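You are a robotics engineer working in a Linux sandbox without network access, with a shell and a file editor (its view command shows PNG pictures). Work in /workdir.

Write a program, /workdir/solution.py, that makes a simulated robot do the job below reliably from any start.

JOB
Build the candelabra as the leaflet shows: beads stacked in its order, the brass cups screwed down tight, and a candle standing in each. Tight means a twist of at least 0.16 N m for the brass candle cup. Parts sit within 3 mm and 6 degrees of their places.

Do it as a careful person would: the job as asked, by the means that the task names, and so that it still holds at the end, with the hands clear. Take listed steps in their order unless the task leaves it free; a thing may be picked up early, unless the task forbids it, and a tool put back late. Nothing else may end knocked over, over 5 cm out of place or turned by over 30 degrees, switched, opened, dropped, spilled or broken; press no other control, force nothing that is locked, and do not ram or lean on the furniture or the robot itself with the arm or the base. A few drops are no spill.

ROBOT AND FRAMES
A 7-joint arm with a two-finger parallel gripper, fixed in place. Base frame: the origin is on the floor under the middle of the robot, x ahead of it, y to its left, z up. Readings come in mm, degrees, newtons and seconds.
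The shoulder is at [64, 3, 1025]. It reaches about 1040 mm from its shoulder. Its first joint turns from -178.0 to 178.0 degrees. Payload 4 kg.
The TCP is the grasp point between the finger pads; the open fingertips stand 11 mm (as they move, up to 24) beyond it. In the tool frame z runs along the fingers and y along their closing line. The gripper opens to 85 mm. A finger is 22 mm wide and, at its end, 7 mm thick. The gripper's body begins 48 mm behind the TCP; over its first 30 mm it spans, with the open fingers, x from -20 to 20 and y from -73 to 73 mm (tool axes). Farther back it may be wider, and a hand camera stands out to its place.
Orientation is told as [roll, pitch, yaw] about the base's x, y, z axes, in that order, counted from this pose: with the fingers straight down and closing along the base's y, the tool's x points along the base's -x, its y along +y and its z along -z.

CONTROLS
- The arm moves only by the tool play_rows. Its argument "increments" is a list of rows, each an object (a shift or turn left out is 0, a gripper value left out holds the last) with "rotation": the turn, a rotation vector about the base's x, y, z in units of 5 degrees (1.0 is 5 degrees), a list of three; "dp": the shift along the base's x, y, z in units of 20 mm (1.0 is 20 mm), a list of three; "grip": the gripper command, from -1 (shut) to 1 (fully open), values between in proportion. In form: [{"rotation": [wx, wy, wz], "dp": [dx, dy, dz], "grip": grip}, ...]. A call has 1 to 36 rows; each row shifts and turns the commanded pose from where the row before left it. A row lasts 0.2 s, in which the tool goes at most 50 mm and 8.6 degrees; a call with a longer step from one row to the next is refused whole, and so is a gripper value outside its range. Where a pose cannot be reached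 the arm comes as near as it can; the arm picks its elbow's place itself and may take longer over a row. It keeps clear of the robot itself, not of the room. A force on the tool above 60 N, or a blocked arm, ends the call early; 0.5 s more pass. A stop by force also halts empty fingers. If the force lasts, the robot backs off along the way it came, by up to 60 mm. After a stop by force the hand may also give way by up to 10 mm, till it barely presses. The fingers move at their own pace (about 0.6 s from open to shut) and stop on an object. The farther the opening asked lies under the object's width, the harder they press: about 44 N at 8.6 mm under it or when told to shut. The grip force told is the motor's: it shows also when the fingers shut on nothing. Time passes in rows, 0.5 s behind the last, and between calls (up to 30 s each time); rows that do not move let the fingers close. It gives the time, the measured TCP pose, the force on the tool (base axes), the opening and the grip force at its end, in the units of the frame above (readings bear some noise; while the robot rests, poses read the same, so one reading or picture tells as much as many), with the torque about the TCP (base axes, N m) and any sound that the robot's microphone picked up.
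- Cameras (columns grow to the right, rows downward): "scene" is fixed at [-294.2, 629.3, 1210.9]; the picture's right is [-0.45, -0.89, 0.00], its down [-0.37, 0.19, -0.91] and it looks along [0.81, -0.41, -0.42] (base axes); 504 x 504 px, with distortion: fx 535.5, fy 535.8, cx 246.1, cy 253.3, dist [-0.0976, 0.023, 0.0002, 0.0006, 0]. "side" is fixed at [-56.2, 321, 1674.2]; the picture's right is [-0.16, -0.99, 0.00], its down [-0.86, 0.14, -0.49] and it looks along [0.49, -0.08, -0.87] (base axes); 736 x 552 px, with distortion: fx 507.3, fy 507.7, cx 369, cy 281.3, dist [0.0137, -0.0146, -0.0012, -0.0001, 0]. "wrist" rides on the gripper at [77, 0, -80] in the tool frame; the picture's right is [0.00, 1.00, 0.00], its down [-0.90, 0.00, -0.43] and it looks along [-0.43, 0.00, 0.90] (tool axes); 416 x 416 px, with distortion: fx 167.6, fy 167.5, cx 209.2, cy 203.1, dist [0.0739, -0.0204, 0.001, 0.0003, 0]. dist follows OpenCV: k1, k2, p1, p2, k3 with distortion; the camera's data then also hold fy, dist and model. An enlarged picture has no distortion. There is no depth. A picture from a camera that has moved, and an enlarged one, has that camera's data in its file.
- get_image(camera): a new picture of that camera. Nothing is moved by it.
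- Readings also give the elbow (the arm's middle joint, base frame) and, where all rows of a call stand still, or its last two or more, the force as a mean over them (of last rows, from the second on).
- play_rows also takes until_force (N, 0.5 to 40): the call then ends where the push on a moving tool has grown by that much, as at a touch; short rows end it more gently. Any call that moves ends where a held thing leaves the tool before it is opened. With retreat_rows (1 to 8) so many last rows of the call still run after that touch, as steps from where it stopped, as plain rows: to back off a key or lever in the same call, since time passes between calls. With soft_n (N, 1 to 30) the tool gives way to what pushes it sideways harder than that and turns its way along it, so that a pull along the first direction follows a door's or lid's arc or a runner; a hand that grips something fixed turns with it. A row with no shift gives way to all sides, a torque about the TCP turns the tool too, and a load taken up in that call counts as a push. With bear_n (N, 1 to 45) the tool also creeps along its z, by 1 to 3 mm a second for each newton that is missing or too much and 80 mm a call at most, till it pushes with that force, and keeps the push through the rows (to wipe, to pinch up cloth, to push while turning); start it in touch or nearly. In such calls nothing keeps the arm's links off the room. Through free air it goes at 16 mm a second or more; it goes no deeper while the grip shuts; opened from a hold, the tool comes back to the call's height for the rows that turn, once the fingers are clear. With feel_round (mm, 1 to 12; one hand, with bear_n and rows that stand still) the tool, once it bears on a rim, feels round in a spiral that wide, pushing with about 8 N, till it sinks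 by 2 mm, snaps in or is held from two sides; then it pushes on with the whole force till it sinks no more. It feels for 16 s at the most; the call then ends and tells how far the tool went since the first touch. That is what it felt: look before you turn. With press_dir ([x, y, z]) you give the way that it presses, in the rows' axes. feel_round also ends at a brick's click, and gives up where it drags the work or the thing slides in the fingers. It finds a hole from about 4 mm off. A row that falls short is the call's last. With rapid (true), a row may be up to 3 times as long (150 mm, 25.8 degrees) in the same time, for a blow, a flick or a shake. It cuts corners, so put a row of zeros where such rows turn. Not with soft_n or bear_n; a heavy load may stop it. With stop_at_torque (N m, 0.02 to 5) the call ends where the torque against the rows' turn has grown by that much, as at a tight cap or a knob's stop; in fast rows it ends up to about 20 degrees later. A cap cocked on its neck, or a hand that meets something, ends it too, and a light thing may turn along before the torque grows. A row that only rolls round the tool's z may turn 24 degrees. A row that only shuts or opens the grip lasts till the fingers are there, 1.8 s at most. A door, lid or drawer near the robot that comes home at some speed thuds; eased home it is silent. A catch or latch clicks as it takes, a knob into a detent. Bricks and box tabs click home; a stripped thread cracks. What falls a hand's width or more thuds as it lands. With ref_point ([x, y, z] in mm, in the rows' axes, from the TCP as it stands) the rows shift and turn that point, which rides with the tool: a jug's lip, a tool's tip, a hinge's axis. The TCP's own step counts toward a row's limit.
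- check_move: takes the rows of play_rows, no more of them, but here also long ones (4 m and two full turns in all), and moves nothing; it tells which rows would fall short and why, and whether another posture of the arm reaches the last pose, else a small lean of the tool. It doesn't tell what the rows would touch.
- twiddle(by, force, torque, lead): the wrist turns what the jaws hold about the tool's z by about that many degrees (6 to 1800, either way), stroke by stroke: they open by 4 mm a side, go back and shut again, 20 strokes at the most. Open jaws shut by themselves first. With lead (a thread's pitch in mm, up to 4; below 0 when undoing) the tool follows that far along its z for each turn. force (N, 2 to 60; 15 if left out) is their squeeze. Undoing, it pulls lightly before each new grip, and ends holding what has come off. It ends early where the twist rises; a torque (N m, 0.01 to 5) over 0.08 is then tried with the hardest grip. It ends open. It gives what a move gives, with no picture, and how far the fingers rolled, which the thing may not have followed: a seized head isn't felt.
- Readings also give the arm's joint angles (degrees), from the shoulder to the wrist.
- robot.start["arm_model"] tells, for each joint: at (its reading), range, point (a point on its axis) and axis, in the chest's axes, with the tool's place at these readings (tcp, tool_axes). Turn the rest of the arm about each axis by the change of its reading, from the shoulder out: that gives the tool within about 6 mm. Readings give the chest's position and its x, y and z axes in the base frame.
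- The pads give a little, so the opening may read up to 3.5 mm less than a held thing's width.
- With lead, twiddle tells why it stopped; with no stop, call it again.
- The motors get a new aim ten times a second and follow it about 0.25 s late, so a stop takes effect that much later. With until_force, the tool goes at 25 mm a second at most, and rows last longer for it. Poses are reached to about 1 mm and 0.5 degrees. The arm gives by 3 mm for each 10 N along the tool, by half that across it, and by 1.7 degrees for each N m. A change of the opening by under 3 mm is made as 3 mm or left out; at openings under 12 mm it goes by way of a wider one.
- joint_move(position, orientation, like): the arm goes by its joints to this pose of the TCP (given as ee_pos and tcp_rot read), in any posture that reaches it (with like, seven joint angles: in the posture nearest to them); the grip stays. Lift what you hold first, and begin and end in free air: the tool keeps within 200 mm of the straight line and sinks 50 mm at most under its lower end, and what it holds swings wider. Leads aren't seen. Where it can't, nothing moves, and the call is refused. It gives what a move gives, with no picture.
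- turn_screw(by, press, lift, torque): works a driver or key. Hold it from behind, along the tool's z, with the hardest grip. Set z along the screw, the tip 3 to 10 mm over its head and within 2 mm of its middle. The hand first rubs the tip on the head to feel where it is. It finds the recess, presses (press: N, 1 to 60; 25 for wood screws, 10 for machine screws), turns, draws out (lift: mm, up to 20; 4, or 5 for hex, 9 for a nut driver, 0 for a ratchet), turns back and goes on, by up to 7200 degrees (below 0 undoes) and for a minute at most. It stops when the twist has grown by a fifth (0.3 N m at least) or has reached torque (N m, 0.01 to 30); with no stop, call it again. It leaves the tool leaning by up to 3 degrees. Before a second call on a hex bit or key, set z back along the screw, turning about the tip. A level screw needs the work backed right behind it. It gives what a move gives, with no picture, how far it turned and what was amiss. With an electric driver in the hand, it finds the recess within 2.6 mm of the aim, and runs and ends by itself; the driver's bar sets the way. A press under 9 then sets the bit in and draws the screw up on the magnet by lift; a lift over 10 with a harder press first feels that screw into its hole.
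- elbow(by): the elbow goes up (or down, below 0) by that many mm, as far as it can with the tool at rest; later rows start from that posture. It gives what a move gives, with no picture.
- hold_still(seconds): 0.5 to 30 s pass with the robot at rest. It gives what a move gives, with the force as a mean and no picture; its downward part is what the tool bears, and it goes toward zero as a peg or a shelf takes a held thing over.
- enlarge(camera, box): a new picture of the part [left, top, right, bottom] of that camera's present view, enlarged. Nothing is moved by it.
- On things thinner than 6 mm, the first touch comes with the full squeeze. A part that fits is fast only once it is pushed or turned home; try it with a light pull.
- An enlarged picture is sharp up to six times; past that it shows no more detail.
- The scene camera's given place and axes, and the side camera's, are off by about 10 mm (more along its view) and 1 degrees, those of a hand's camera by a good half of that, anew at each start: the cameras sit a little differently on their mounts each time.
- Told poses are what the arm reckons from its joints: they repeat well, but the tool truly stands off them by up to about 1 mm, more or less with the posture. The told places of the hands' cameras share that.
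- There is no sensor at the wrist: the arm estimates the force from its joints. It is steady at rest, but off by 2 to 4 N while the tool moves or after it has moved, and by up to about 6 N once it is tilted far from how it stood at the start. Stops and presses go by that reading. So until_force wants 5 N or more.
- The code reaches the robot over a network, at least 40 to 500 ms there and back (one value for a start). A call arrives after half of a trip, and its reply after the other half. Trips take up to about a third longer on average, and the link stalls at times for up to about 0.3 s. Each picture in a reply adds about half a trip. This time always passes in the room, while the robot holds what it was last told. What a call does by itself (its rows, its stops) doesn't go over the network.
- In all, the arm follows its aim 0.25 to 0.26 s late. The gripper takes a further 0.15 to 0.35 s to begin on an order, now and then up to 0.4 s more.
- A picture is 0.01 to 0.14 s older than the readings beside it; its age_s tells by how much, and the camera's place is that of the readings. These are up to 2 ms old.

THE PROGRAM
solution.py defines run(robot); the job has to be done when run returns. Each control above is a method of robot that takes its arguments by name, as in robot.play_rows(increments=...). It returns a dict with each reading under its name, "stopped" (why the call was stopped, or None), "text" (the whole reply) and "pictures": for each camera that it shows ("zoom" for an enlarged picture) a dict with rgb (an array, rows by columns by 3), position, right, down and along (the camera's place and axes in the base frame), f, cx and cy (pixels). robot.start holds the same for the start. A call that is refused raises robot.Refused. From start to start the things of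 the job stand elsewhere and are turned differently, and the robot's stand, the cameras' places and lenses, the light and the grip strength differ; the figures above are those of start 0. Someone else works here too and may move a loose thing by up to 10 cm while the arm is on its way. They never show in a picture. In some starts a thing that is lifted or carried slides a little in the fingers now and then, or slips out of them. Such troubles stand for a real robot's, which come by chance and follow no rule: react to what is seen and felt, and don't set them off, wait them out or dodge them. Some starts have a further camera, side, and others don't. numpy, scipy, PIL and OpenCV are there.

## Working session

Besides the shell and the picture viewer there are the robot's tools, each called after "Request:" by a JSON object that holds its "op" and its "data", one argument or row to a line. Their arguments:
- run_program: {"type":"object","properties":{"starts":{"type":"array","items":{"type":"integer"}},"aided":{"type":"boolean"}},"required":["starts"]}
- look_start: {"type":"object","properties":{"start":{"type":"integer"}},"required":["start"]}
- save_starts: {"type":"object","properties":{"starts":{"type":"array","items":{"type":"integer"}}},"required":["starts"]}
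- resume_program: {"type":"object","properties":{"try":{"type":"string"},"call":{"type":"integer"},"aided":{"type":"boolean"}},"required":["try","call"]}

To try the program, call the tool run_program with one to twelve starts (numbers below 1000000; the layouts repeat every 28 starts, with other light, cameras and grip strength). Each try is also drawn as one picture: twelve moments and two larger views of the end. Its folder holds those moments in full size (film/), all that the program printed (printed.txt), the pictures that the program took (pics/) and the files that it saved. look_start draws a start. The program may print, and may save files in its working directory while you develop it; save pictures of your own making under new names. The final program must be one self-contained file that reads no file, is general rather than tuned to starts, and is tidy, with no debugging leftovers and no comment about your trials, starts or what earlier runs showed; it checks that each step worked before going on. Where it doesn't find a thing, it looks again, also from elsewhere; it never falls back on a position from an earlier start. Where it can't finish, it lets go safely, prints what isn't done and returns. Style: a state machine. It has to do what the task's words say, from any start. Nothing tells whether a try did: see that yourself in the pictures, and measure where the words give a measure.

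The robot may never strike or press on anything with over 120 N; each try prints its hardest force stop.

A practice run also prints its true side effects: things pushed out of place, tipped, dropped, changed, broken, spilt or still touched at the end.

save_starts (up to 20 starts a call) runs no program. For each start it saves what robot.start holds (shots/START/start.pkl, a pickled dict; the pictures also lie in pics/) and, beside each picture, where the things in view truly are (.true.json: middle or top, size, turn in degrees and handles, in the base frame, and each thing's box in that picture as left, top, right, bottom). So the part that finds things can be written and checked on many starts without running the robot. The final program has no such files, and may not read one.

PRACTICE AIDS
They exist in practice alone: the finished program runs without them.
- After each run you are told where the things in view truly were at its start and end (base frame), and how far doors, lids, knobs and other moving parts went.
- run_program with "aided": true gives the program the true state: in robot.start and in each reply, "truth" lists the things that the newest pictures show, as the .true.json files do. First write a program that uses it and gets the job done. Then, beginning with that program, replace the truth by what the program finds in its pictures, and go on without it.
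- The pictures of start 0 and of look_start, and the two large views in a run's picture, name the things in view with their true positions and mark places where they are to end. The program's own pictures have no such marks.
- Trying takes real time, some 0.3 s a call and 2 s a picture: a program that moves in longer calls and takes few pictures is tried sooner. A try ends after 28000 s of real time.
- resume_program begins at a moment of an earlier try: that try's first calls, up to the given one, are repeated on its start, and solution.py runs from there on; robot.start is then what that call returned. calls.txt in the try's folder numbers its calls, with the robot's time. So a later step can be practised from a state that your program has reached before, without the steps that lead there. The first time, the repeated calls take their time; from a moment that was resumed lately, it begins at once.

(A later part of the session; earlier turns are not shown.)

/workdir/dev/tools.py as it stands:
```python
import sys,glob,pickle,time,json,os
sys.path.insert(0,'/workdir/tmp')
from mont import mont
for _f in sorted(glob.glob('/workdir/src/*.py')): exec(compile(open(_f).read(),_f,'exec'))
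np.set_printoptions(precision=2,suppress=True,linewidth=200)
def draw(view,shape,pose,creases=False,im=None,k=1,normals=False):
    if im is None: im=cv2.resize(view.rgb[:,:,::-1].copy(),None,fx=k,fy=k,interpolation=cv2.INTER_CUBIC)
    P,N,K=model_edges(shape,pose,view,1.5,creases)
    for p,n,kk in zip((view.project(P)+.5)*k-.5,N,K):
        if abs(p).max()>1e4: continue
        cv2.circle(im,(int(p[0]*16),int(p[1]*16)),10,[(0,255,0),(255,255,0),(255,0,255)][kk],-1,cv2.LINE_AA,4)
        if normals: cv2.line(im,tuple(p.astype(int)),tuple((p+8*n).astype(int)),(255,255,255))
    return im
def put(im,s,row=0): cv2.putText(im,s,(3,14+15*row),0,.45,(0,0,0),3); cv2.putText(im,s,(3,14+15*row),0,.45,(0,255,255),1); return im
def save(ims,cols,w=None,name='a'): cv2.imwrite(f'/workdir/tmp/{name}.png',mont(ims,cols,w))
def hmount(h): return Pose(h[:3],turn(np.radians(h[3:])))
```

```bash
cd /workdir && sed -n 1,330p src/k_job.py
```

```text
# ----------------------------------------------------------------------------- the job

TRIES_PER_STEP = 20
MISSES_PER_HOLD = 6   # after so many misses a part is set down and taken anew
TIGHT = 0.18          # N m, as measured; the job asks for 0.16
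PROOFS = 3            # so many strokes in a row have to find a cup tight
STIFF = 0.30          # N m; a stroke ends where the twist has grown by this much
TRIAL = 15 * DEG      # the turn over which the twist is measured
LEAD = THREAD_PITCH / (2 * np.pi)
FIRST_THREAD = 2.2    # how far a cup slips over its rod before the threads meet


@dataclass
class Step:
    """One part's place: its rod, and the height of its centre over the base."""

    rod: str
    name: str
    shape: Shape
    height: float
    part: Part = None

    def __str__(self):
        return f"{self.name} on the {self.rod} rod"

    @property
    def done(self):
        return self.part is not None and self.part.placed

    def seat(self, base):
        return base @ Pose([RODS[self.rod][0], 0, self.height])

    def site(self, base):
        entry = CUP_DEPTH if self.shape is CANDLE else RODS[self.rod][1] - self.height - self.shape.bottom
        return Site(variants(self.shape, self.seat(base)), base.axis, entry)


def leaflet_steps():
    kinds = [(rod, f"{colour} {name}", BEADS[name]) for rod, colour, name in THREADING]
    kinds += [(rod, name, shape) for name, shape in (("cup", CUP), ("candle", CANDLE)) for rod in RODS]
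    level, steps = dict.fromkeys(RODS, 0.0), []
    for rod, name, shape in kinds:
        steps.append(Step(rod, name, shape, level[rod] - CUP_DEPTH * (shape is CANDLE) - shape.bottom))
        level[rod] = steps[-1].height + shape.top
    return steps


class Job:
    """The state machine: each state does one thing, checks it, and returns the next state."""

    def __init__(self, robot):
        self.arm, self.world, self.steps = Arm(robot), World(), leaflet_steps()
        self.overview, self.pattern, self.levelled = [], None, False
        self.step = self.part = None      # what is being worked on
        self.early = False                # it is only being brought out, ahead of its turn
        self.brought_out = set()
        self.views = []                   # the latest pictures of it
        self.holding = False
        self.hold = None                  # the tool in the part's frame
        self.width = 0.0                  # of the part between the pads
        self.site = self.placing = None   # where the part is going, and how
        self.turned = None                # how far a cup has been turned since it was set on its rod
        self.rolled = 0.0                 # how far the hand has turned in the present stroke
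        self.last_place = None            # where to begin a search
        self.way_out = None               # the pose to back off to from close quarters
        self.tries = self.misses = self.inspections = 0

    def run(self):
        state = self.survey
        while state:
            try:
                state = state()
            except Exception as trouble:    # a refused call or a fit that breaks down is mended like any Trouble
                print(f"{state.__name__}, {self.step or 'at the start'}: {trouble}")
                self.tries += 1
                state = None if state == self.leave else self.recover
        left = [str(step) for step in self.steps if not step.done]
        print("Not done: " + ", ".join(left) if left else "The candelabra is built.")

    # ---- moving and looking

    def room(self, without=None):
        return Room(self.world, without, self.hold.local(self.part.shape.corners) if self.holding else None)

    def travel(self, goal, opening=None):
        room, openings = self.room(), {self.arm.opening, opening or self.arm.opening}
        self.arm.travel(goal, lambda tool: min(room.clearance(tool, width) for width in openings), opening)

    def back_off(self):
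        self.turn_back()
        if self.way_out:
            goal, self.way_out = self.way_out, None
            self.arm.move(goal)

    def look_at(self, point, distance, radius, subject=None):
        """Add a picture of point from a side that it wasn't seen from yet; a new try looks from elsewhere."""
        distance *= 1 + 0.1 * (self.tries % 4)
        self.travel(next_viewpoint(self.arm, self.room(), point, distance, self.views, Room(self.world, subject)),
                    None if self.holding else FULL_OPENING)
        self.views.append(self.arm.picture(point, radius))

    def scan(self, sway):
        """Picture the whole mat from a row of stations that sway to and fro across it."""
        mat, views = self.world.mat, []
        downward = tool_rotation(azimuth(mat.R[:, 1]), 22 * DEG)
        stations = [mat.apply([x, sway * (-1) ** k, 0]) for k, x in enumerate(np.linspace(390, -390, 7))]
        for point in stations[::1 if mat.local(self.arm.tool.p)[0] > 0 else -1]:
            pose = self.arm.within_reach(aimed(downward, point, 400))
            if pose and self.room().clearance(pose, FULL_OPENING) > 20:
                self.travel(pose, FULL_OPENING)
                views += [self.arm.picture(point, 255), self.arm.picture(point)]
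        return views

    def face_leaflet(self):
        """Picture what stands behind the mat from three stations high over it."""
        arm, mat, views = self.arm, self.world.mat, []
        forward = tool_rotation(azimuth(mat.R[:, 1]), 50 * DEG)
        for x in (170, 0, -170):
            pose = arm.within_reach(Pose(mat.apply([x, 0, 420]), forward))
            if pose:
                self.travel(pose, FULL_OPENING)
                views.append(arm.picture(mat.apply([0, MAT_SIZE[1] / 2 + 160, 130]), 370))
        return views

    # ---- states: getting to know the table

    def survey(self):
        """Find the mat and the leaflet from high up, and the base from a scan of the mat."""
        arm, world = self.arm, self.world
        world.mat = world.base = world.leaflet = None
        arm.move(Pose([*arm.tool.p[:2], max(arm.tool.p[2], arm.shoulder[2] + 65)], arm.tool.R), FULL_OPENING)
        overview = []
        for way in (np.array([50, 5, -40]) + 4 * (self.tries % 6) * (-1) ** self.tries) * DEG:
            if not arm.jump(Pose(arm.shoulder + 500 * heading(way) + 190 * UP, tool_rotation(way, 25 * DEG))):
                raise Trouble("can't get an overview")
            overview.append(arm.picture(arm.tool.p - 400 * UP))
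        arm.balance = white_balance(overview)
        for view in overview:
            view.balance = np.float32(arm.balance)
        world.mat = find_mat(overview, arm.shoulder)
        self.overview = overview + self.face_leaflet()
        world.leaflet = find_leaflet(self.overview, world.mat)
        self.views = self.scan(35.0)
        world.base = find_base([view for view in self.views if view.enlarged], world.mat)
        return self.calibrate

    def calibrate(self):
        """Calibrate the camera on the base, then measure the base, the mat and the leaflet and find the parts."""
        arm, world, scanned = self.arm, self.world, self.views
        poses = viewpoints(arm, self.room(), world.base.p, (250, 275, 300, 330), 42 * DEG, world.base.p[2] + 150)
        close = []
        for pose in sorted(varied(poses, world.base.p, 6), key=lambda pose: arm.coordinates(pose)[5]):
            self.travel(pose)
            close.append(arm.picture(world.base.p + 15 * UP, 175))
        views = close + [view for view in scanned if view.enlarged]
        base = fit_base(close, calibrate(views, world.base)[1])
        arm.mount, top = calibrate(views, base, outer_feet(close, base))
        world.base = fit_base(close, top)
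        for view in self.overview + scanned:
            view.pose = view.told @ arm.mount
        world.mat = fit_mat(scanned, Pose([*world.mat.p[:2], world.base.p[2] - BASE_HEIGHT], world.mat.R))
        world.leaflet = find_leaflet(self.overview, world.mat)
        take_stock(scanned, world, world.mat.p, TABLE_REACH)
        self.pattern = Pattern(close, world.base)
        note('base', world.base.p, world.base.axis, azimuth(world.base.R[:, 0]) / DEG, 'mount', arm.mount.offset_from(Pose()) / [1, 1, 1, DEG, DEG, DEG])
        return self.level if angle_between(world.base.axis, UP) > 4 * DEG and not self.levelled else self.choose

    def level(self):
        """Lift a base that leans over the mat's edge by its middle rod, set it down flat farther in, and look anew."""
        arm, world, base, room = self.arm, self.world, self.world.base, self.room()
        flat = Pose(base.p + 9 * UP, swing(base.axis, UP) @ base.R)
        inward = flat.shifted(-30 * np.sign(world.mat.local(base.p)[1]) * world.mat.R[:, 1])
        handle = world.tip("tall") @ Pose(-14 * UP)
        grasps = (best_pick(arm, room, ROD_END, handle, hold) for _, hold in holds(ROD_END))
        grasp = next((grasp for grasp in grasps if grasp and all(
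            arm.reaches(pose @ base.inverse() @ grasp.part @ grasp.hold) for pose in (flat, inward))), None)
        if not grasp or any(part.pose and on_base(inward.local(part.pose.p), 30) for part in world.parts):
            return self.choose
        tool, self.levelled, self.pattern = grasp.part @ grasp.hold, True, None
        self.travel(tool.shifted(-tool.axis * standoff(ROD_END)), grasp.opening)
        try:
            if not arm.touch(tool, 9.0):
                arm.jaws(0.0)
                arm.follow([pose @ base.inverse() @ tool for pose in (flat, inward)], step=3.0)
                arm.touch(arm.aim.shifted(-15 * UP), 6.0, step=1.5)
        finally:
            arm.jaws(grasp.opening)
            arm.move(arm.aim.shifted(UP * standoff(ROD_END)))
        return self.survey

    # ---- states: getting hold of a part

    def choose(self):
        """Take up the next step of the leaflet, or first bring out a part that the stacks would hem in."""
        self.tries = self.misses = 0
        self.last_place = self.turned = self.step = None
        to_do = [step for step in self.steps if not step.done]
        if not to_do:
            return self.inspect
        loose = sorted((part for part in self.world.parts if not part.placed),
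                       key=lambda part: norm(part.pose.p - self.world.base.p) if part.pose else np.inf)
        self.part = next((part for part in loose if part not in self.brought_out and self.at_risk(part)), None)
        if self.part:
            self.brought_out.add(self.part)
        else:
            self.part = next(part for part in loose if part.name == to_do[0].name)
        self.step = next(step for step in to_do if step.name == self.part.name)
        self.step.part, self.early = self.part, self.step is not to_do[0]
        return self.look

    def at_risk(self, part):
        """Whether the stacks, with a margin round them, may be in the way of taking this part when its turn comes."""
        base = self.world.base
        if not part.pose or not on_base(base.local(part.pose.p), 150):
            return False
        last = max(k for k, step in enumerate(self.steps) if step.name == part.name)
        stacks = [step.seat(base).apply(step.shape.skin * 1.25) for step in self.steps[:last] if not step.done]
        return bool(stacks) and hemmed_in(self.arm, self.world, part, stacks)

    def look(self):
        """Measure the part, and whatever lies round it, from two sides."""
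        part = self.part
        if not part.pose:
            return self.search
        self.last_place, self.views = part.pose.p, []
        for _ in range(2):
            self.look_at(self.last_place, 170 + 2 * part.shape.size, 125, part)
        if part not in take_stock(self.views, self.world, self.last_place, 115):
            part.pose = None
            raise Trouble("it isn't where it was")
        self.world.level_with(part)
        if norm(part.pose.p - self.last_place) > 50:
            raise Trouble("it has been moved")
        return self.choose if self.early and not self.at_risk(part) else self.pick

    def search(self):
        """Look for a missing part round its last place, and then over the whole table."""
        if self.last_place is not None:
            centre, self.last_place, self.views = self.last_place, None, []
            for _ in range(2):
                self.look_at(centre, 340, 230)
            take_stock(self.views, self.world, centre, 220)
        if not self.part.pose:
            take_stock(self.scan((40.0 + 10 * (self.tries % 7)) * (-1) ** self.tries), self.world,
                       self.world.mat.p, TABLE_REACH)
        if not self.part.pose:
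            raise Trouble("it isn't found")
        return self.look

    def pick(self):
        """Take the part so that it can go to its place, or else so that it can be set down better."""
        arm, part, shape = self.arm, self.part, self.part.shape
        room, place = self.room(part), self.step.site(self.world.base)
        direct = [] if self.early or shape is CUP and part.pose.axis[2] < 0.7 else [place]
        plan = plan_grasp(arm, room, shape, part.pose, itertools.chain(direct, spare_sites(arm, room, shape)))
        if not plan:
            return self.haul
        self.site, grasp = plan
        note('grasp', grasp.cost, np.degrees(np.arctan2(grasp.hold.axis[1], -grasp.hold.axis[2])), grasp.hold.p, self.site.entry)
        tool = grasp.part @ grasp.skew @ grasp.hold
        self.travel(tool.shifted(-tool.axis * standoff(shape)), grasp.opening)
        lying = self.confirm(grasp.part) @ grasp.skew
        self.close_at(room.off_the_floor(lying @ grasp.hold, shape.width, 1.0))
        self.width = shape.width
        self.lift(Pose((lying.inverse() @ arm.tool).p * [0, 1, 1], grasp.hold.R))
        return self.carry

    def haul(self):
        """Take a part that can't be held properly where it lies in any way at all, to move it to a spare spot."""
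        arm, part = self.arm, self.part
        grasp = rough_grasp(arm, self.room(part), part.shape, part.pose)
        if not grasp:
            raise Trouble("the hand can't get at it")
        tool, opening = grasp
        self.travel(tool.shifted(-tool.axis * standoff(part.shape)), opening)
        shift = self.confirm(part.pose).p - part.pose.p
        self.close_at(tool.shifted(shift * [1, 1, 0]))
        self.width = max(arm.opening + 1, 12.0)
        self.lift(part.pose.inverse() @ tool)
        return self.put_down

    def close_at(self, tool):
        """Go in to this pose along the fingers, and shut the jaws."""
        arm = self.arm
        self.way_out = tool.shifted(-tool.axis * standoff(self.part.shape))
        arm.move(self.way_out)
        arm.touch(tool, 9.0)
        if norm(arm.tool.p - tool.p) > 2.5:
            raise Trouble("the hand didn't get all the way in")
        arm.jaws(0.0)

    def lift(self, hold):
        """Lift the part, which the jaws now hold like this, off the table or off its rod."""
        arm, part, place = self.arm, self.part, self.step.site(self.world.base)
        if not self.gripped():
            raise Trouble(f"the jaws closed to {arm.opening:.1f} mm")
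        on_rod = norm(place.poses[0].local(part.pose.p)[:2]) < 5
        self.holding, self.hold, part.pose, self.way_out, self.misses = True, hold, None, None, 0
        arm.move(arm.aim.shifted(place.up * (place.entry + 10) if on_rod else UP * 35), step=12.0)

    def confirm(self, pose):
        """The part's pose with one more picture, from just over it; it must not have moved meanwhile."""
        def hidden(view, points):
            return behind_hand(view, points) | self.world.in_rack(points)

        shape, colour = self.part.shape, self.part.colour
        view = self.arm.picture(pose.p, 1.6 * shape.size)
        prior = stiffness(pose, 2.0, 1.0, 3 * DEG, 3 * DEG if shape.sides else 1e-3)
        fit = refine(shape, colour, pose, self.views + [view], (2, 1.5, 1, 1, 0.8), prior, hidden)
        support = refine(shape, colour, fit.pose, [view], (1.5,), prior, hidden).support
        note('confirm', support, fit.pose.p, fit.pose.offset_from(pose) / [1, 1, 1, DEG, DEG, DEG])
        if support < 0.3:
            raise Trouble("it has been moved")
        return fit.pose

    def gripped(self):
        return self.arm.squeeze > 5 and -3.8 < self.arm.opening - self.width < 2

    # ---- states: bringing it to its place

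    def carry(self):
        """Bring the part over its site, and line it up with it."""
        arm, shape, aside, sought = self.arm, self.part.shape, not self.site.entry, False
        for _ in range(6):
            if not aside:
                self.site = self.step.site(self.world.base)
            self.placing = best_placing(arm, Room(self.world), shape, self.hold, self.site)
            if not self.placing:
```

```bash
cd /workdir && sed -n 330,623p src/k_job.py
```

```text
            if not self.placing:
                return self.set_aside
            self.travel(self.over_seat(self.site.entry + HOVER))
            planned, base = self.over_seat(0.0), self.world.base
            self.measure_hold()
            if not (aside or self.glance_at_base() or sought):
                self.seek_base()
                sought = True
                continue
            self.placing.seat = self.world.base @ base.inverse() @ self.placing.seat
            change = self.over_seat(0.0).offset_from(planned)
            if norm(change[:3]) < 4 and norm(change[3:]) < 5 * DEG:
                self.way_out = self.over_seat(max(self.site.entry + HOVER, standoff(shape)))
                return self.set_down if aside else {CUP: self.mount, CANDLE: self.stand}.get(shape, self.thread)
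        raise Trouble("it doesn't stay put in the fingers")

    def set_aside(self):
        """Find a spare site for a part that can't go to its place as it is held."""
        room = Room(self.world)
        for self.site in spare_sites(self.arm, room, self.part.shape):
            if best_placing(self.arm, room, self.part.shape, self.hold, self.site):
                return self.carry
        return self.put_down

    def over_seat(self, height):
        """The tool pose that holds the part so far over its seat."""
        return (self.placing.seat @ self.hold).shifted(self.site.up * height)

    def height(self):
        """How far over its seat the held part is."""
        return (self.arm.tool.p - self.over_seat(0.0).p) @ self.site.up

    def measure_hold(self):
        """See how the part sits in the fingers."""
        shape = self.part.shape
        view = self.arm.picture((self.arm.tool @ self.hold.inverse()).p, 1.5 * shape.size)
        fit = fit_held(shape, self.part.colour, view.tool @ self.hold.inverse(), view) if self.gripped() else None
        if not fit:
            raise Trouble("it isn't seen in the fingers")
        self.hold = fit.pose.inverse() @ view.tool

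    def glance_at_base(self):
        """Measure the base anew from where the hand is; tells whether it was seen about where it stood."""
        pattern = self.pattern
        self.views = [self.arm.picture(self.world.base.p, 165)]
        base = pattern.locate(self.views, pattern.base, 10.0, 0.5)
        note('base', base and base.offset_from(pattern.base) / [1, 1, 1, DEG, DEG, DEG])
        if not base or norm(base.offset_from(pattern.base) * [1, 1, 1, 150, 150, 150]) > 4:
            return False
        self.update_base(base)
        return True

    def seek_base(self):
        """Find the base again from two more sides."""
        for _ in range(2):
            self.look_at(self.world.base.p, 340, 280)
        base = self.pattern.locate(self.views, self.pattern.base, 130.0, 20.0)
        if not base:
            raise Trouble("the base isn't seen")
        self.pattern.base = base
        self.update_base(base)

    def update_base(self, base):
        self.world.base = base
        for step in self.steps:
            if step.done:
                step.part.pose = step.seat(base)

    def enter(self, depth, least):
        """Lower the part into its way in by up to depth; after misses, aim a little to one side after another."""
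        arm, entry = self.arm, self.site.entry
        if self.misses > 1:
            self.placing.seat = self.placing.seat.shifted(heading(2.4 * self.misses) * np.sqrt(self.misses))
        arm.settle(self.over_seat(entry + 4))
        arm.touch(arm.aim.shifted(-self.site.up * (4 + depth)), 6.0, step=1.2)
        note('entered', entry - self.height())
        if not self.gripped():
            raise Trouble("it has slipped out")
        if entry - self.height() < least:
            self.misses += 1
            raise Trouble(f"it stopped {entry - self.height():.1f} mm into its way in")

    def thread(self):
        """Slide the bead down its rod as far as the hand can follow."""
        self.enter(7.0, 5.5)
        self.arm.touch(self.over_seat(self.placing.drop + 0.3), 8.0, step=5.0)
        if self.site.entry - self.height() < min(10, self.site.entry - 3):
            raise Trouble("it jams on the rod")
        return self.let_go

    def stand(self):
        """Slide the candle into its cup, down to the bottom."""
        self.enter(8.0, 6.5)
        if not self.arm.touch(self.over_seat(-8.0), 7.0, step=1.5):
            raise Trouble("it doesn't meet the bottom of its cup")
        note('stood', self.height())
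        return self.let_go

    def mount(self):
        """Set the cup on the end of its rod, turn it, and pull lightly to see that its thread has caught."""
        arm, up, first = self.arm, self.site.up, min(self.placing.stroke, 120 * DEG)
        self.enter(6.0, -0.5)
        self.placing.seat = self.placing.seat.shifted(up * (self.height() - self.site.entry + FIRST_THREAD - 0.5))
        self.turned = 0.0
        for _ in range(3):
            if not self.twist(first - self.rolled, 4 * DEG):
                break
        arm.touch(arm.aim.shifted(up * 4.0), 6.0, step=0.6)
        note('caught', self.height() - self.site.entry + FIRST_THREAD)
        if self.height() > self.site.entry or not self.gripped():
            self.misses += 1
            raise Trouble("its thread doesn't catch")
        arm.move(self.round_cup(self.rolled))
        arm.jaws(CUP.width + RELEASE)
        self.holding, self.part.pose = False, self.placing.seat
        return self.screw

    def screw(self):
        """Screw the cup down, briskly while its thread is sure to run free, till it proves tight again and again."""
        free_run, proofs = (self.site.entry - FIRST_THREAD) / LEAD, 0
        while self.turned < 2 * free_run:
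            self.turn_back()
            self.arm.jaws(0.0)
            if not self.gripped():
                self.turned = self.part.pose = None
                raise Trouble("it isn't on the rod")
            brisk = self.turned < free_run - DEG and not proofs
            angle = min(free_run - self.turned if brisk else 0.0, self.placing.stroke - TRIAL)
            angle = max(angle, 15 * DEG if proofs else 45 * DEG)
            stopped = self.twist(angle, (8 if brisk else 3) * DEG)
            note('twist', angle / DEG, self.rolled / DEG, self.turned / DEG)
            if brisk and not stopped:
                self.arm.jaws(CUP.width + RELEASE)
                continue
            proofs = proofs + 1 if self.try_twist() >= TIGHT else 0
            if proofs == PROOFS:
                self.back_off()
                return self.check
        self.turned = None
        raise Trouble("it doesn't get tight")

    def round_cup(self, angle, lead=0.0):
        """The tool pose at the cup's height, turned clockwise by angle from the start of a stroke."""
        sunk = LEAD * (self.turned or 0.0) + lead * (angle - self.rolled)
        height = max(self.site.entry - FIRST_THREAD - sunk, 0.0)
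        return self.over_seat(height).spun(self.placing.seat, -angle)

    def twist(self, angle, step):
        """Turn the gripped cup on by angle; tells whether a rising twist ended that early."""
        arm, start = self.arm, self.rolled
        stop = arm.play([self.round_cup(a, LEAD) for a in spaced(start, start + angle, step)[1:]],
                        stop_at_torque=STIFF)
        if stop:
            rolled = -turn_vector(arm.tool.R @ self.round_cup(start).R.T) @ self.site.up
            angle = max(wrap(rolled - angle / 2) + angle / 2, DEG)
        self.turned, self.rolled = self.turned + angle, start + angle
        if stop and "torque" not in stop:
            raise Trouble(stop)
        return stop is not None

    def try_twist(self):
        """The twist that the cup stands: the mean over a few nudges, against the same nudges with open jaws."""
        def mean_twist():
            readings = []
            for pose in nudges:
                arm.move(pose)
                readings.append(arm.moment @ self.site.up)
            note('nudges', np.array(readings))
            return np.mean(readings)

        arm = self.arm
        start, *nudges = (self.round_cup(self.rolled + angle) for angle in np.linspace(0, TRIAL, 7))
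        gripping = mean_twist()
        self.turned, self.rolled = self.turned + TRIAL, self.rolled + TRIAL
        arm.jaws(CUP.width + RELEASE)
        arm.move(start)
        return gripping - mean_twist()

    def turn_back(self):
        """Go back to the start of the stroke."""
        rolled, self.rolled = self.rolled, 0.0
        if rolled:
            self.arm.follow([self.round_cup(back) for back in spaced(rolled, 0, 8 * DEG)[1:]])

    def regrip(self):
        """Bring the open hand back round a cup that is on its rod."""
        way_out = self.over_seat(standoff(CUP))
        self.travel(way_out, CUP.width + RELEASE)
        self.way_out, self.turned = way_out, self.turned or 0.0
        if self.arm.touch(self.round_cup(0.0), 9.0):
            self.turned = self.part.pose = None
            raise Trouble("the hand met something on the way in")
        return self.screw

    def set_down(self):
        """Lower the part onto its spare site."""
        self.arm.move(self.over_seat(6.0))
        self.arm.touch(self.over_seat(-2.5), 6.0, step=1.5)
        return self.let_go

    def put_down(self):
        """Lower the part, as it is held, onto the freest bit of the mat."""
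        arm = self.arm
        tool = spare_drop(arm, Room(self.world), self.hold.local(self.part.shape.corners), self.width + RELEASE)
        self.travel(tool.shifted(UP * 60))
        self.way_out, self.site = arm.aim, Site([], UP)
        arm.touch(tool.shifted(UP * -15), 6.0, step=2.5)
        self.placing = Placing(0.0, arm.tool @ self.hold.inverse(), 0.0, 0.0)
        return self.let_go

    def let_go(self):
        """Open the jaws and back off."""
        self.arm.jaws(self.width + RELEASE)
        self.holding, self.part.pose = False, self.placing.seat
        self.back_off()
        if self.site.entry:
            return self.check
        self.tries += 1
        return self.recover

    def check(self):
        """See that the part is at its place; if it sits on its rod in some other way, take it again."""
        part, shape, site = self.part, self.part.shape, self.step.site(self.world.base)
        seat = site.poses[0]
        self.views = [self.arm.picture(seat.p, 2 * shape.size)]
        while True:
            pose = fit_seated(shape, part.colour, seat, self.views)
            if pose and in_place(shape, pose, seat, min(4.5 + self.tries / 4, 6) * DEG):
                part.pose, part.placed = seat, True
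                print(f"done: {self.step}")
                return self.choose
            if len(self.views) > 3:
                break
            self.look_at(seat.p, 170 + 2 * shape.size, 2 * shape.size + site.entry / 2, part)
        part.pose = fit_seated(shape, part.colour, seat, self.views, spaced(0, site.entry, 6))
        self.last_place = seat.p
        if not part.pose or self.tries >= TRIES_PER_STEP:
            raise Trouble("it isn't at its place")
        self.tries += 2
        return self.regrip if shape is CUP else self.pick

    # ---- states: mending and ending

    def recover(self):
        """Back off, and go on from where the part now is."""
        arm, spent = self.arm, self.tries >= TRIES_PER_STEP
        if self.pattern is None or self.step is None or self.tries > TRIES_PER_STEP + 2:
            return self.survey if self.pattern is None and not spent else self.leave
        if self.holding and self.gripped():
            self.back_off()
            self.turned = None
            if spent or self.width != self.part.shape.width:
                return self.put_down
            return self.carry if self.misses < MISSES_PER_HOLD else self.set_aside
        over_seat = self.holding and norm(self.step.seat(self.world.base).local(arm.tool.p)[:2]) < 30
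        if self.holding:
            self.holding, self.last_place = False, np.r_[arm.tool.p[:2], self.world.mat.p[2]]
        if self.way_out or over_seat:
            arm.jaws(max(arm.opening, self.part.shape.width + RELEASE))
            self.back_off()
        if spent:
            return self.choose if self.early else self.leave
        return self.regrip if self.turned is not None else self.check if over_seat else self.look

    def inspect(self):
        """See that the candles still stand in their cups, and take up again what doesn't."""
        base, self.views = self.world.base, []
        self.inspections += 1
        middle = base.apply(UP * self.steps[-2].height)
        while len(self.views) < 4:
            self.look_at(middle, 260, 170)
            amiss = [step for step in self.steps[-len(RODS):]
                     if not fit_seated(CANDLE, step.part.colour, step.seat(base), self.views)]
            if not amiss:
                return self.leave
        for step in amiss:
            step.part.pose, step.part.placed = None, False
        return self.choose if self.inspections < 3 else self.leave

    def leave(self):
        """Let go of whatever is still held, just where it is, and lift the hand clear."""
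        arm = self.arm
        if self.holding:
            self.way_out, self.holding = arm.aim, False
            arm.touch(arm.aim.shifted(UP * (self.world.mat.p[2] - arm.aim.p[2])), 6.0, step=2.5)
            arm.jaws(self.width + RELEASE)
        self.back_off()
        if self.world.mat:
            above = Pose([*arm.tool.p[:2], max(arm.tool.p[2], self.world.mat.p[2] + 350)], arm.tool.R)
            self.travel(arm.within_reach(above) or arm.aim)


def run(robot):
    Job(robot).run()
```

```bash
cd /workdir && cat > dev/t50.py <<'E'
import re,glob,sys
for f in sorted(glob.glob(sys.argv[1]+'/log.txt')):
    rows=[]
    st=''
    for l in open(f):
        if l.startswith('---'): st=l.split()[1]
        m=re.match(r'#(\d+) (\S+).*q=\[([^\]]*)\]',l)
        if m:
            q=[int(x) for x in m.group(3).split(',')]
            rows.append((int(m.group(1)),m.group(2),q,st,l))
    if not rows: continue
    body=[r for r in rows[2:]]
    if not body: continue
    w=max(body,key=lambda r:abs(r[2][2]))
    n45=sum(abs(r[2][2])>50 for r in body)
    lean=sum('leant' in r[4] for r in rows)
    short=sum('out of reach' in r[4] and r[1]!='elbow' for r in rows)
    el=sum(r[1]=='elbow' for r in rows)
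    print(f.split('/')[1],'n',len(rows),'maxq3',w[2],'#',w[0],w[3],'n>50',n45,'leant',lean,'short',short,'elbow',el,'minq2',min(r[2][1] for r in body))
E
python3 dev/t50.py 'runs/03[3-8]_*'
```

```text
033_start56 n 446 maxq3 [-63, 33, -68, 133, -15, 31, 53] # 186 look n>50 31 leant 0 short 0 elbow 12 minq2 5
033_start57 n 449 maxq3 [106, 43, 56, 124, 3, 15, -29] # 180 look n>50 2 leant 0 short 0 elbow 8 minq2 8
033_start59 n 440 maxq3 [102, 52, 66, 106, 13, 33, -90] # 37 calibrate n>50 18 leant 0 short 0 elbow 12 minq2 -2
033_start61 n 574 maxq3 [-38, 77, -88, 92, 41, 41, 45] # 35 calibrate n>50 18 leant 0 short 0 elbow 18 minq2 8
033_start62 n 506 maxq3 [-44, 49, -62, 94, 12, 39, -32] # 37 calibrate n>50 20 leant 0 short 0 elbow 13 minq2 -2
033_start66 n 482 maxq3 [161, 94, 126, 130, -71, 82, 4] # 328 look n>50 35 leant 0 short 0 elbow 21 minq2 -5
033_start70 n 459 maxq3 [-48, 80, -91, 99, 49, 42, 40] # 36 calibrate n>50 12 leant 0 short 0 elbow 13 minq2 8
033_start71 n 451 maxq3 [-50, 80, -90, 96, 47, 42, 42] # 36 calibrate n>50 12 leant 0 short 0 elbow 11 minq2 8
033_start74 n 483 maxq3 [-48, 76, -91, 102, 42, 41, 42] # 37 calibrate n>50 30 leant 0 short 0 elbow 17 minq2 5
033_start75 n 788 maxq3 [-17, 77, -89, 85, 41, 45, 46] # 35 calibrate n>50 106 leant 0 short 0 elbow 31 minq2 8
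033_start79 n 441 maxq3 [135, 48, 70, 131, -34, 16, 6] # 283 look n>50 23 leant 0 short 0 elbow 16 minq2 -4
033_start80 n 458 maxq3 [103, 41, 56, 126, 11, 15, -37] # 304 look n>50 5 leant 0 short 0 elbow 11 minq2 -6
034_start45 n 333 maxq3 [57, 57, 55, 61, -44, 80, -90] # 328 screw n>50 10 leant 0 short 0 elbow 0 minq2 48
035_start100 n 497 maxq3 [-30, 58, -69, 102, 38, 31, -12] # 87 check n>50 6 leant 0 short 0 elbow 12 minq2 6
035_start101 n 512 maxq3 [72, 69, 63, 32, -38, 85, -62] # 390 mount n>50 40 leant 0 short 0 elbow 9 minq2 8
035_start103 n 1023 maxq3 [-16, 78, -88, 83, 42, 44, 46] # 35 calibrate n>50 58 leant 0 short 0 elbow 22 minq2 8
035_start104 n 127 maxq3 [-24, 35, -42, 73, 12, 61, 32] # 295 survey n>50 0 leant 0 short 0 elbow 4 minq2 8
035_start86 n 487 maxq3 [157, 52, 89, 129, -39, 32, -32] # 125 look n>50 45 leant 0 short 0 elbow 16 minq2 5
035_start88 n 578 maxq3 [-39, 79, -91, 100, 47, 41, 40] # 37 calibrate n>50 11 leant 0 short 0 elbow 15 minq2 5
035_start91 n 621 maxq3 [10, 55, 56, 62, -42, 82, -98] # 474 screw n>50 12 leant 0 short 0 elbow 13 minq2 2
035_start92 n 534 maxq3 [-44, 70, -80, 96, 26, 36, 57] # 35 calibrate n>50 11 leant 0 short 0 elbow 14 minq2 8
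035_start93 n 479 maxq3 [-46, 43, -61, 137, -4, 13, 41] # 150 look n>50 28 leant 0 short 0 elbow 13 minq2 0
035_start95 n 564 maxq3 [122, 43, 88, 122, -16, 35, -5] # 660 look n>50 38 leant 0 short 0 elbow 12 minq2 4
035_start96 n 498 maxq3 [26, 52, -65, 108, 57, 58, 24] # 170 pick n>50 10 leant 0 short 0 elbow 12 minq2 8
035_start97 n 569 maxq3 [127, 47, 76, 134, -28, 20, -2] # 71 look n>50 6 leant 0 short 0 elbow 13 minq2 8
036_start103 n 103 maxq3 [107, 56, 65, 70, -1, 48, -20] # 1241 inspect n>50 8 leant 0 short 0 elbow 5 minq2 18
037_start103 n 51 maxq3 [-16, 79, -88, 84, 44, 44, 45] # 42 calibrate n>50 2 leant 0 short 0 elbow 4 minq2 6
037_start104 n 22 maxq3 [-44, 80, -91, 100, 48, 42, 40] # 43 calibrate n>50 2 leant 0 short 0 elbow 2 minq2 5
037_start75 n 50 maxq3 [-17, 74, -84, 86, 35, 42, 50] # 41 calibrate n>50 2 leant 0 short 0 elbow 3 minq2 5
037_start91 n 22 maxq3 [-15, 4, -45, 103, 45, 36, -57] # 12 survey n>50 0 leant 0 short 0 elbow 2 minq2 -3
038_start112 n 545 maxq3 [-57, 78, -90, 106, 45, 40, 43] # 44 calibrate n>50 23 leant 0 short 0 elbow 15 minq2 -1
038_start113 n 687 maxq3 [104, 42, 54, 124, 12, 15, -38] # 193 look n>50 2 leant 0 short 0 elbow 8 minq2 4
038_start115 n 774 maxq3 [-8, 44, -60, 135, 4, 9, -16] # 297 look n>50 5 leant 0 short 0 elbow 15 minq2 -10
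038_start118 n 768 maxq3 [107, 57, 73, 108, 0, 32, -78] # 43 calibrate n>50 25 leant 0 short 0 elbow 18 minq2 -5
038_start122 n 675 maxq3 [-124, -42, -176, 89, -4, 50, -4] # 214 pick n>50 668 leant 0 short 0 elbow 96 minq2 -92
038_start126 n 657 maxq3 [117, 60, 60, 119, 5, 21, 84] # 411 let_go n>50 14 leant 0 short 0 elbow 12 minq2 6
038_start130 n 609 maxq3 [158, 51, 80, 131, -40, 24, -32] # 539 look n>50 19 leant 0 short 0 elbow 12 minq2 -1
038_start131 n 757 maxq3 [-20, 79, -89, 90, 45, 42, 43] # 98 calibrate n>50 19 leant 0 short 0 elbow 17 minq2 6
038_start132 n 688 maxq3 [138, 48, 64, 113, -20, 24, -5] # 65 look n>50 9 leant 0 short 0 elbow 14 minq2 6
038_start133 n 558 maxq3 [138, 49, 66, 125, -29, 17, -44] # 259 look n>50 3 leant 0 short 0 elbow 12 minq2 -2
038_start134 n 90 maxq3 [-91, -24, -176, 80, 18, 58, -48] # 35 survey n>50 60 leant 20 short 12 elbow 27 minq2 -24
038_start139 n 599 maxq3 [39, 54, 72, 72, -50, 87, -91] # 591 screw n>50 25 leant 0 short 0 elbow 14 minq2 -10
```

```bash
cd /workdir && ls runs/038_start134 runs/038_start134/film | head -40; sed -n 1,40p runs/038_start134/calls.txt | cut -c1-250; grep -m3 "leant" runs/038_start134/log.txt | cut -c1-900; grep -m2 "would meet" runs/038_start134/log.txt | cut -c1-900
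```

```text
runs/038_start134:
calls.txt
film
film.png
log.txt
pics
printed.txt
s
solution.py
v

runs/038_start134/film:
00_0s.png
01_11s.png
02_28s.png
03_46s.png
04_58s.png
05_68s.png
06_94s.png
07_109s.png
08_121s.png
09_142s.png
10_179s.png
11_192s.png
1 1.2 s play_rows
2 5.6 s joint_move
3 5.7 s get_image
4 8.4 s joint_move
5 8.5 s get_image
6 11.4 s joint_move
7 11.5 s get_image
8 16.4 s play_rows
9 16.4 s enlarge
10 18.4 s play_rows
11 18.5 s enlarge
12 19.4 s elbow
13 21.5 s play_rows
14 21.6 s enlarge
15 23.5 s elbow
16 28.0 s play_rows
17 28.9 s elbow
18 29.8 s elbow
19 31.3 s play_rows
20 32.1 s play_rows
21 40.6 s joint_move
22 40.7 s get_image
23 43.5 s joint_move
24 43.5 s get_image
25 46.5 s joint_move
26 46.5 s get_image
27 51.5 s play_rows
28 51.6 s enlarge
29 53.2 s play_rows
30 53.3 s enlarge
31 54.3 s elbow
32 56.3 s play_rows
33 56.4 s enlarge
34 58.2 s elbow
35 63.3 s play_rows
36 64.2 s elbow
37 65.0 s elbow
38 65.8 s play_rows
39 66.7 s elbow
40 67.6 s elbow
#13 play_rows 5 t=21.5 p=[310.6, 461.5, 1166.0] r=[0.2, 50.3, -134.9] F=[-1.0, -0.4, -1.4] M=[0.13, -0.27, -0.22] w=85.1 g=0.1 q=[-30, -14, -87, 103, 0, 28, -17] {'the forearm leant on something': ''} 
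#15 elbow 0 t=23.5 p=[312.3, 460.5, 1166.4] r=[0.2, 50.3, -134.9] F=[0.8, -0.8, -1.7] M=[0.33, -0.03, -0.23] w=85.1 g=0.1 q=[-31, -10, -91, 103, 10, 29, -26] {'out of reach, approached as fa': 'row 1', 'the forearm leant on something': ''} {'by': 250}
#65 play_rows 2 t=110.4 p=[164.8, 573.0, 1074.6] r=[-0.2, 26.9, -135.1] F=[-1.1, -0.9, -0.7] M=[0.2, -0.14, -0.21] w=85.1 g=0.2 q=[-90, -23, -174, 78, 17, 59, -46] {'stopped': "stopped in row 2: the arm was blocked (arm near the robot's body); the", 'the forearm leant on something': '', 'hardest press of base, trunk o': '35 N', 'stops so far': 2} 
#16 play_rows 7 t=28.0 p=[234.4, 519.7, 1113.3] r=[0.1, 38.1, -134.9] F=[0.1, -1.0, -1.3] M=[0.45, 0.13, -0.19] w=85.1 g=0.1 q=[-88, -12, -166, 93, 25, 45, -47] {'out of reach, approached as fa': "row 4 (row 4: the arm would meet the robot's body; short by 35.0 mm an"} 
#19 play_rows 4 t=31.3 p=[203.3, 541.8, 1091.3] r=[0.0, 33.2, -135.0] F=[-0.1, -0.3, -0.4] M=[0.22, 0.06, -0.21] w=85.1 g=0.1 q=[-89, -16, -170, 88, 22, 50, -47] {'stopped': "stopped in row 3: the arm was blocked (arm near the robot's body); the", 'out of reach, approached as fa': "row 3 (row 3: the arm would meet the robot's body; short by 7.0 mm and", 'stops so far': 1} 
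```

View /workdir/runs/038_start134/film.png

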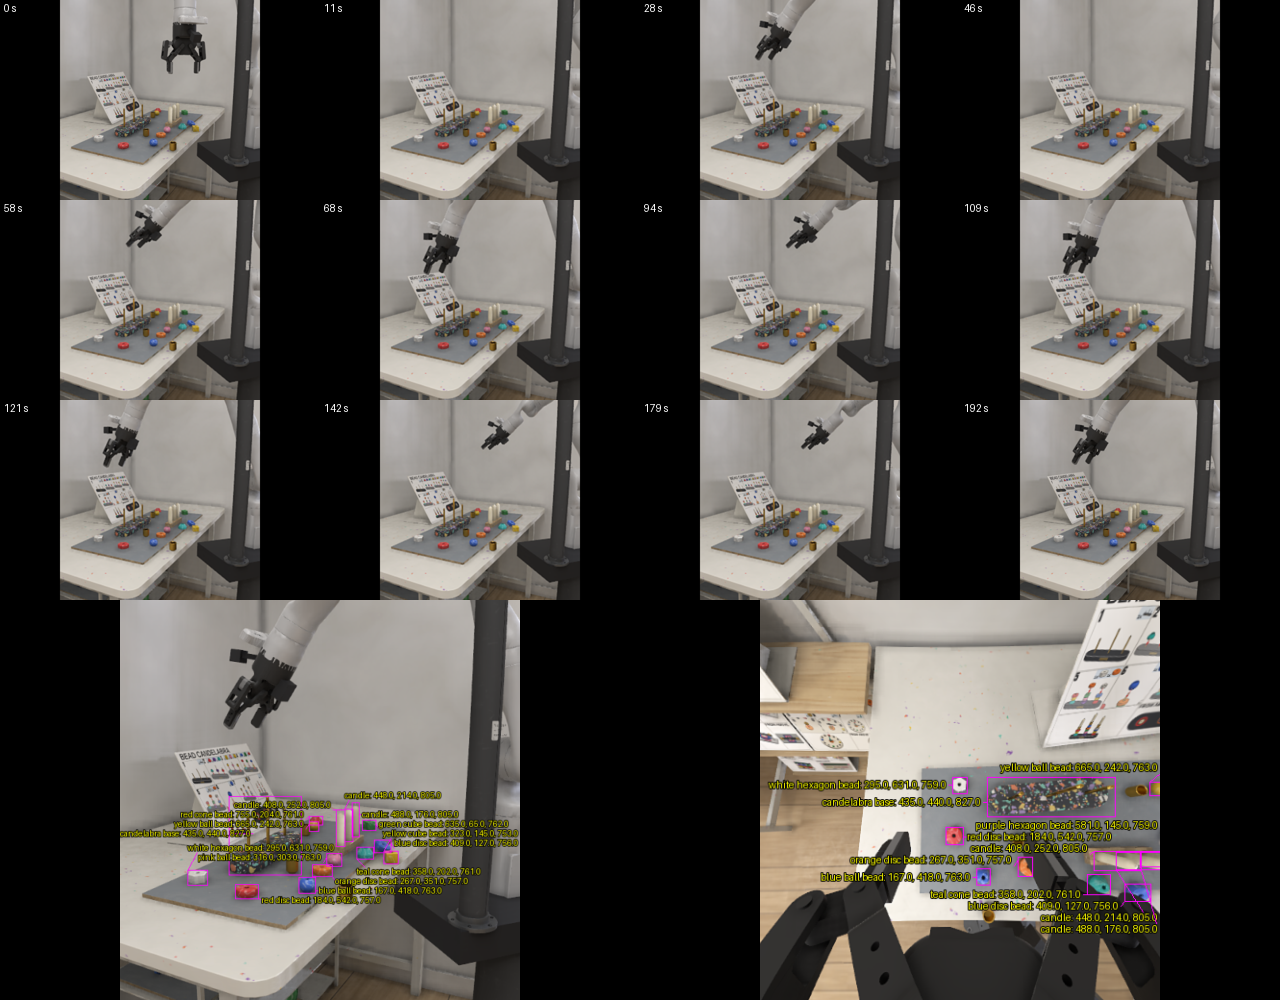

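```bash
cd /workdir && cat dev/rl.py | head -60; cat dev/hook.py; cat mk.sh; ls runs | tr '\n' ' '; df -h /workdir | tail -1
```

```text
"""load things from a dev run"""
from tools import *
exec(open('/workdir/dev/hook.py').read().split('def _hook')[0])
def views(run,tag=''):
    for f in sorted(glob.glob(f'/workdir/runs/{run}/v/*.pkl')):
        v=_U(open(f,'rb')).load()
        if v.tag.startswith(tag): v.rgb=cv2.imdecode(v.rgb,1); v.n=int(f[-8:-4]); yield v
def view(run,n):
    v=_loadview(f'/workdir/runs/{run}/v/{n:04d}.pkl'); v.n=n; return v
def snap(run,n,name=''):
    f=sorted(glob.glob(f'/workdir/runs/{run}/s/{n:04d}_{name}*.pkl'))[0]
    return _U(open(f,'rb')).load()[0]
def things(v):
    t=v.truth
    if isinstance(t,dict): t=t.get('things',t)
    return t or []
_l0=_loadview
def _loadview(path):
    if not os.path.exists(path):
        import re; k=re.search(r'runs/([^/]+)/v/(\d+)',path)
        path=f'/workdir/runs/{k[1]}/v/{k[2]}.pkl' if k else CUR[0]+path[-11:]
    return _l0(path)
CUR=['']

# ======================= dev hook (appended to dev builds only)
import pickle, time, io, os, json, traceback, builtins
np.set_printoptions(precision=2,suppress=True,linewidth=200)
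_G=globals()
class _P(pickle.Pickler):
    def persistent_id(s,o):
        if isinstance(o,_Spy): return ('robot',)
        if isinstance(o,(type,Solid)):
            for k,v in _G.items():
                if v is o and (not isinstance(o,type) or o.__module__==Pose.__module__): return ('g',k)
        if isinstance(o,View):
            if not hasattr(o,'_id'): return None
            return ('view',o._id,o.pose.p,o.pose.R,o.balance)
class _U(pickle.Unpickler):
    robot=None; folder=None
    def persistent_load(s,i):
        if i[0]=='robot': return s.robot
        if i[0]=='g': return _G[i[1]]
        v=_loadview(i[1]); v.pose=Pose(i[2],i[3]); v.balance=i[4]; return v
def _loadview(path):
    u=_U(open(path,'rb')); v=u.load(); v.rgb=cv2.imdecode(v.rgb,1); v._id=path; return v
def _dump(o,path):
    with open(path,'wb') as f: _P(f).dump(o)
class _Spy:
    def __init__(s,robot): s._r=robot; s.start=robot.start; s.Refused=robot.Refused; s.n=0; s.last=robot.start; s.log=open('log.txt','w'); s.t=0; s.truth={}
    def __getattr__(s,n):
        f=getattr(s._r,n)
        def g(**k):
            try: r=f(**k)
            except s.Refused as e:
                s.log.write(f'REFUSED {n} {e}\n'); raise
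            s.n+=1; s.last=r; s.t=r.get('t',s.t)
            if 'ee_pos' in r:
                extra={a:b for a,b in r.items() if a not in ('text','pictures','truth','chest position','chest axes','elbow','joint angles',"joints allow a turn about the tool's z of",'ee_pos','tcp_rot','ft_force','moment','grip_width','gripper_force','t') and b is not None}
                extra={a[:30]:(b[:70] if isinstance(b,str) else b) for a,b in extra.items() if not a.startswith('stopped in')}
                s.log.write(f"#{s.n} {n} {len(k.get('increments',''))} t={r['t']} p={r['ee_pos']} r={r['tcp_rot']} F={r['ft_force']} M={r['moment']} w={r['grip_width']} g={r['gripper_force']} q={np.round(r['joint angles']).astype(int).tolist()} {extra or ''} { {a:b for a,b in k.items() if a!='increments'} or ''}\n"); s.log.flush()
            return r
        return g
def _hook(robot,resume=None):
    spy=_Spy(robot); os.makedirs('v',exist_ok=True); os.makedirs('s',exist_ok=True)
    pic=Arm.picture; tag=['']
    def picture(self,*a,**k):
        v=pic(self,*a,**k); v.tag=tag[0]; v.truth=spy.last.get('truth'); rgb=v.rgb; v.rgb=cv2.imencode('.png',rgb,[16,1])[1]
        path=os.path.abspath(f'v/{spy.n:04d}.pkl'); _dump(v,path); v.rgb=rgb; v._id=path; spy.log.write(f'#{spy.n} picture {tag[0]}\n'); return v
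    Arm.picture=picture
    if resume:
        u=_U(open(resume,'rb')); u.robot=spy; job,name,spy.n=u.load(); job.arm.robot=spy
        for k,v in RESUME_ATTRS.items():
            if not hasattr(job,k): setattr(job,k,v)
    else: job,name=Job(spy),None
    states=[n for n,f in vars(Job).items() if callable(f) and n in STATES]
    for n in states:
        def wrap_(n=n,f=getattr(Job,n)):
            def g(self):
                tag[0]=f'{n} {self.step.name if self.step else ""}'; _dump((self,n,spy.n),f's/{spy.n:04d}_{n}.pkl')
                spy.log.write(f'--- {n} {self.step} (call {spy.n}, t {spy.t})\n'); c=time.process_time()
                try: return f(self)
                except (Trouble,spy.Refused) as e: spy.log.write(f'!!! {e}\n'); print(f'[{spy.n}]',end=' '); raise
                except Exception: spy.log.write('!!! BUG '+traceback.format_exc()); print('BUG',traceback.format_exc()[-600:]); raise
                finally: spy.log.write(f'    cpu {time.process_time()-c:.1f}\n')
            g.__name__=n; setattr(Job,n,g)
        wrap_()
    _G['note']=lambda *a:(spy.log.write('  . '+' '.join(str(np.round(x,2)) if isinstance(x,(float,np.floating,np.ndarray)) else str(x) for x in a)+'\n'),spy.log.flush())
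    if resume:
        first=[getattr(job,name)]; survey=Job.survey
        def g(self): return first.pop() if first else survey(self)
        g.__name__='survey'; Job.survey=g
    if os.path.exists('/workdir/dev/extra.py'): exec(open('/workdir/dev/extra.py').read(),_G,dict(job=job,spy=spy))
    job.run(); print('t',spy.t,'calls',spy.n,'cpu %.0f'%time.process_time())
STATES='survey level calibrate choose look search pick carry set_aside thread stand screw set_down let_go check recover inspect leave mount regrip put_down haul'.split()
RESUME_ATTRS={'rolled':0.0,'width':0.0,'early':False,'brought_out':set()}
def note(*a): pass
def _gap(f,start):
    u=_U(open(f,'rb')); job=u.load()[0]
    if 'ee_pos' in start: return norm(job.arm.tool.p-start['ee_pos'])
    return norm((job.arm.tool@CAMERA).p-list(start['pictures'].values())[0]['position'])
def run(robot):
    resume=None
    if robot.start.get('t',0)>0.3 or 'wrist' not in robot.start.get('pictures',{}): resume=min(open('/workdir/dev/resume.txt').read().split(),key=lambda f:_gap(f,robot.start))
    _hook(robot,resume)
#!/bin/bash
# mk.sh dev|final
cd /workdir
if [ "$1" = final ]; then cat src/*.py | grep -v '^ *note(' > solution.py; else cat src/*.py dev/hook.py > solution.py; fi
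python -m py_compile solution.py && wc -l solution.py
003_start13 004_start0 005_start7 005_start9 006_start7 007_start6 008_start7 009_start7 010_start7 011_start7 012_start7 013_start7 014_start7 015_start0 015_start7 016_start7 017_start0 017_start19 017_start27 017_start5 017_start7 017_start9 018_start19 019_start0 019_start1 019_start10 019_start11 019_start2 019_start3 019_start4 019_start5 019_start6 019_start7 019_start8 019_start9 020_start7 021_start0 021_start1 021_start10 021_start14 021_start15 021_start18 021_start19 021_start23 021_start24 021_start3 021_start5 021_start6 022_start0 023_start0 024_start0 025_start19 026_start19 027_start19 028_start15 029_start23 030_start15 031_start30 031_start32 031_start35 031_start36 031_start37 031_start39 031_start40 031_start41 031_start44 031_start45 031_start48 031_start49 032_start30 032_start32 032_start44 032_start45 032_start48 032_start49 032_start50 032_start53 032_start54 032_start55 033_start56 033_start57 033_start59 033_start61 033_start62 033_start66 033_start70 033_start71 033_start74 033_start75 033_start79 033_start80 034_start45 035_start100 035_start101 035_start103 035_start104 035_start86 035_start88 035_start91 035_start92 035_start93 035_start95 035_start96 035_start97 036_start103 037_start103 037_start104 037_start75 037_start91 038_start112 038_start113 038_start115 038_start118 038_start122 038_start126 038_start130 038_start131 038_start132 038_start133 038_start134 038_start139 /dev/vda        252G   19G   63G  23% /
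```

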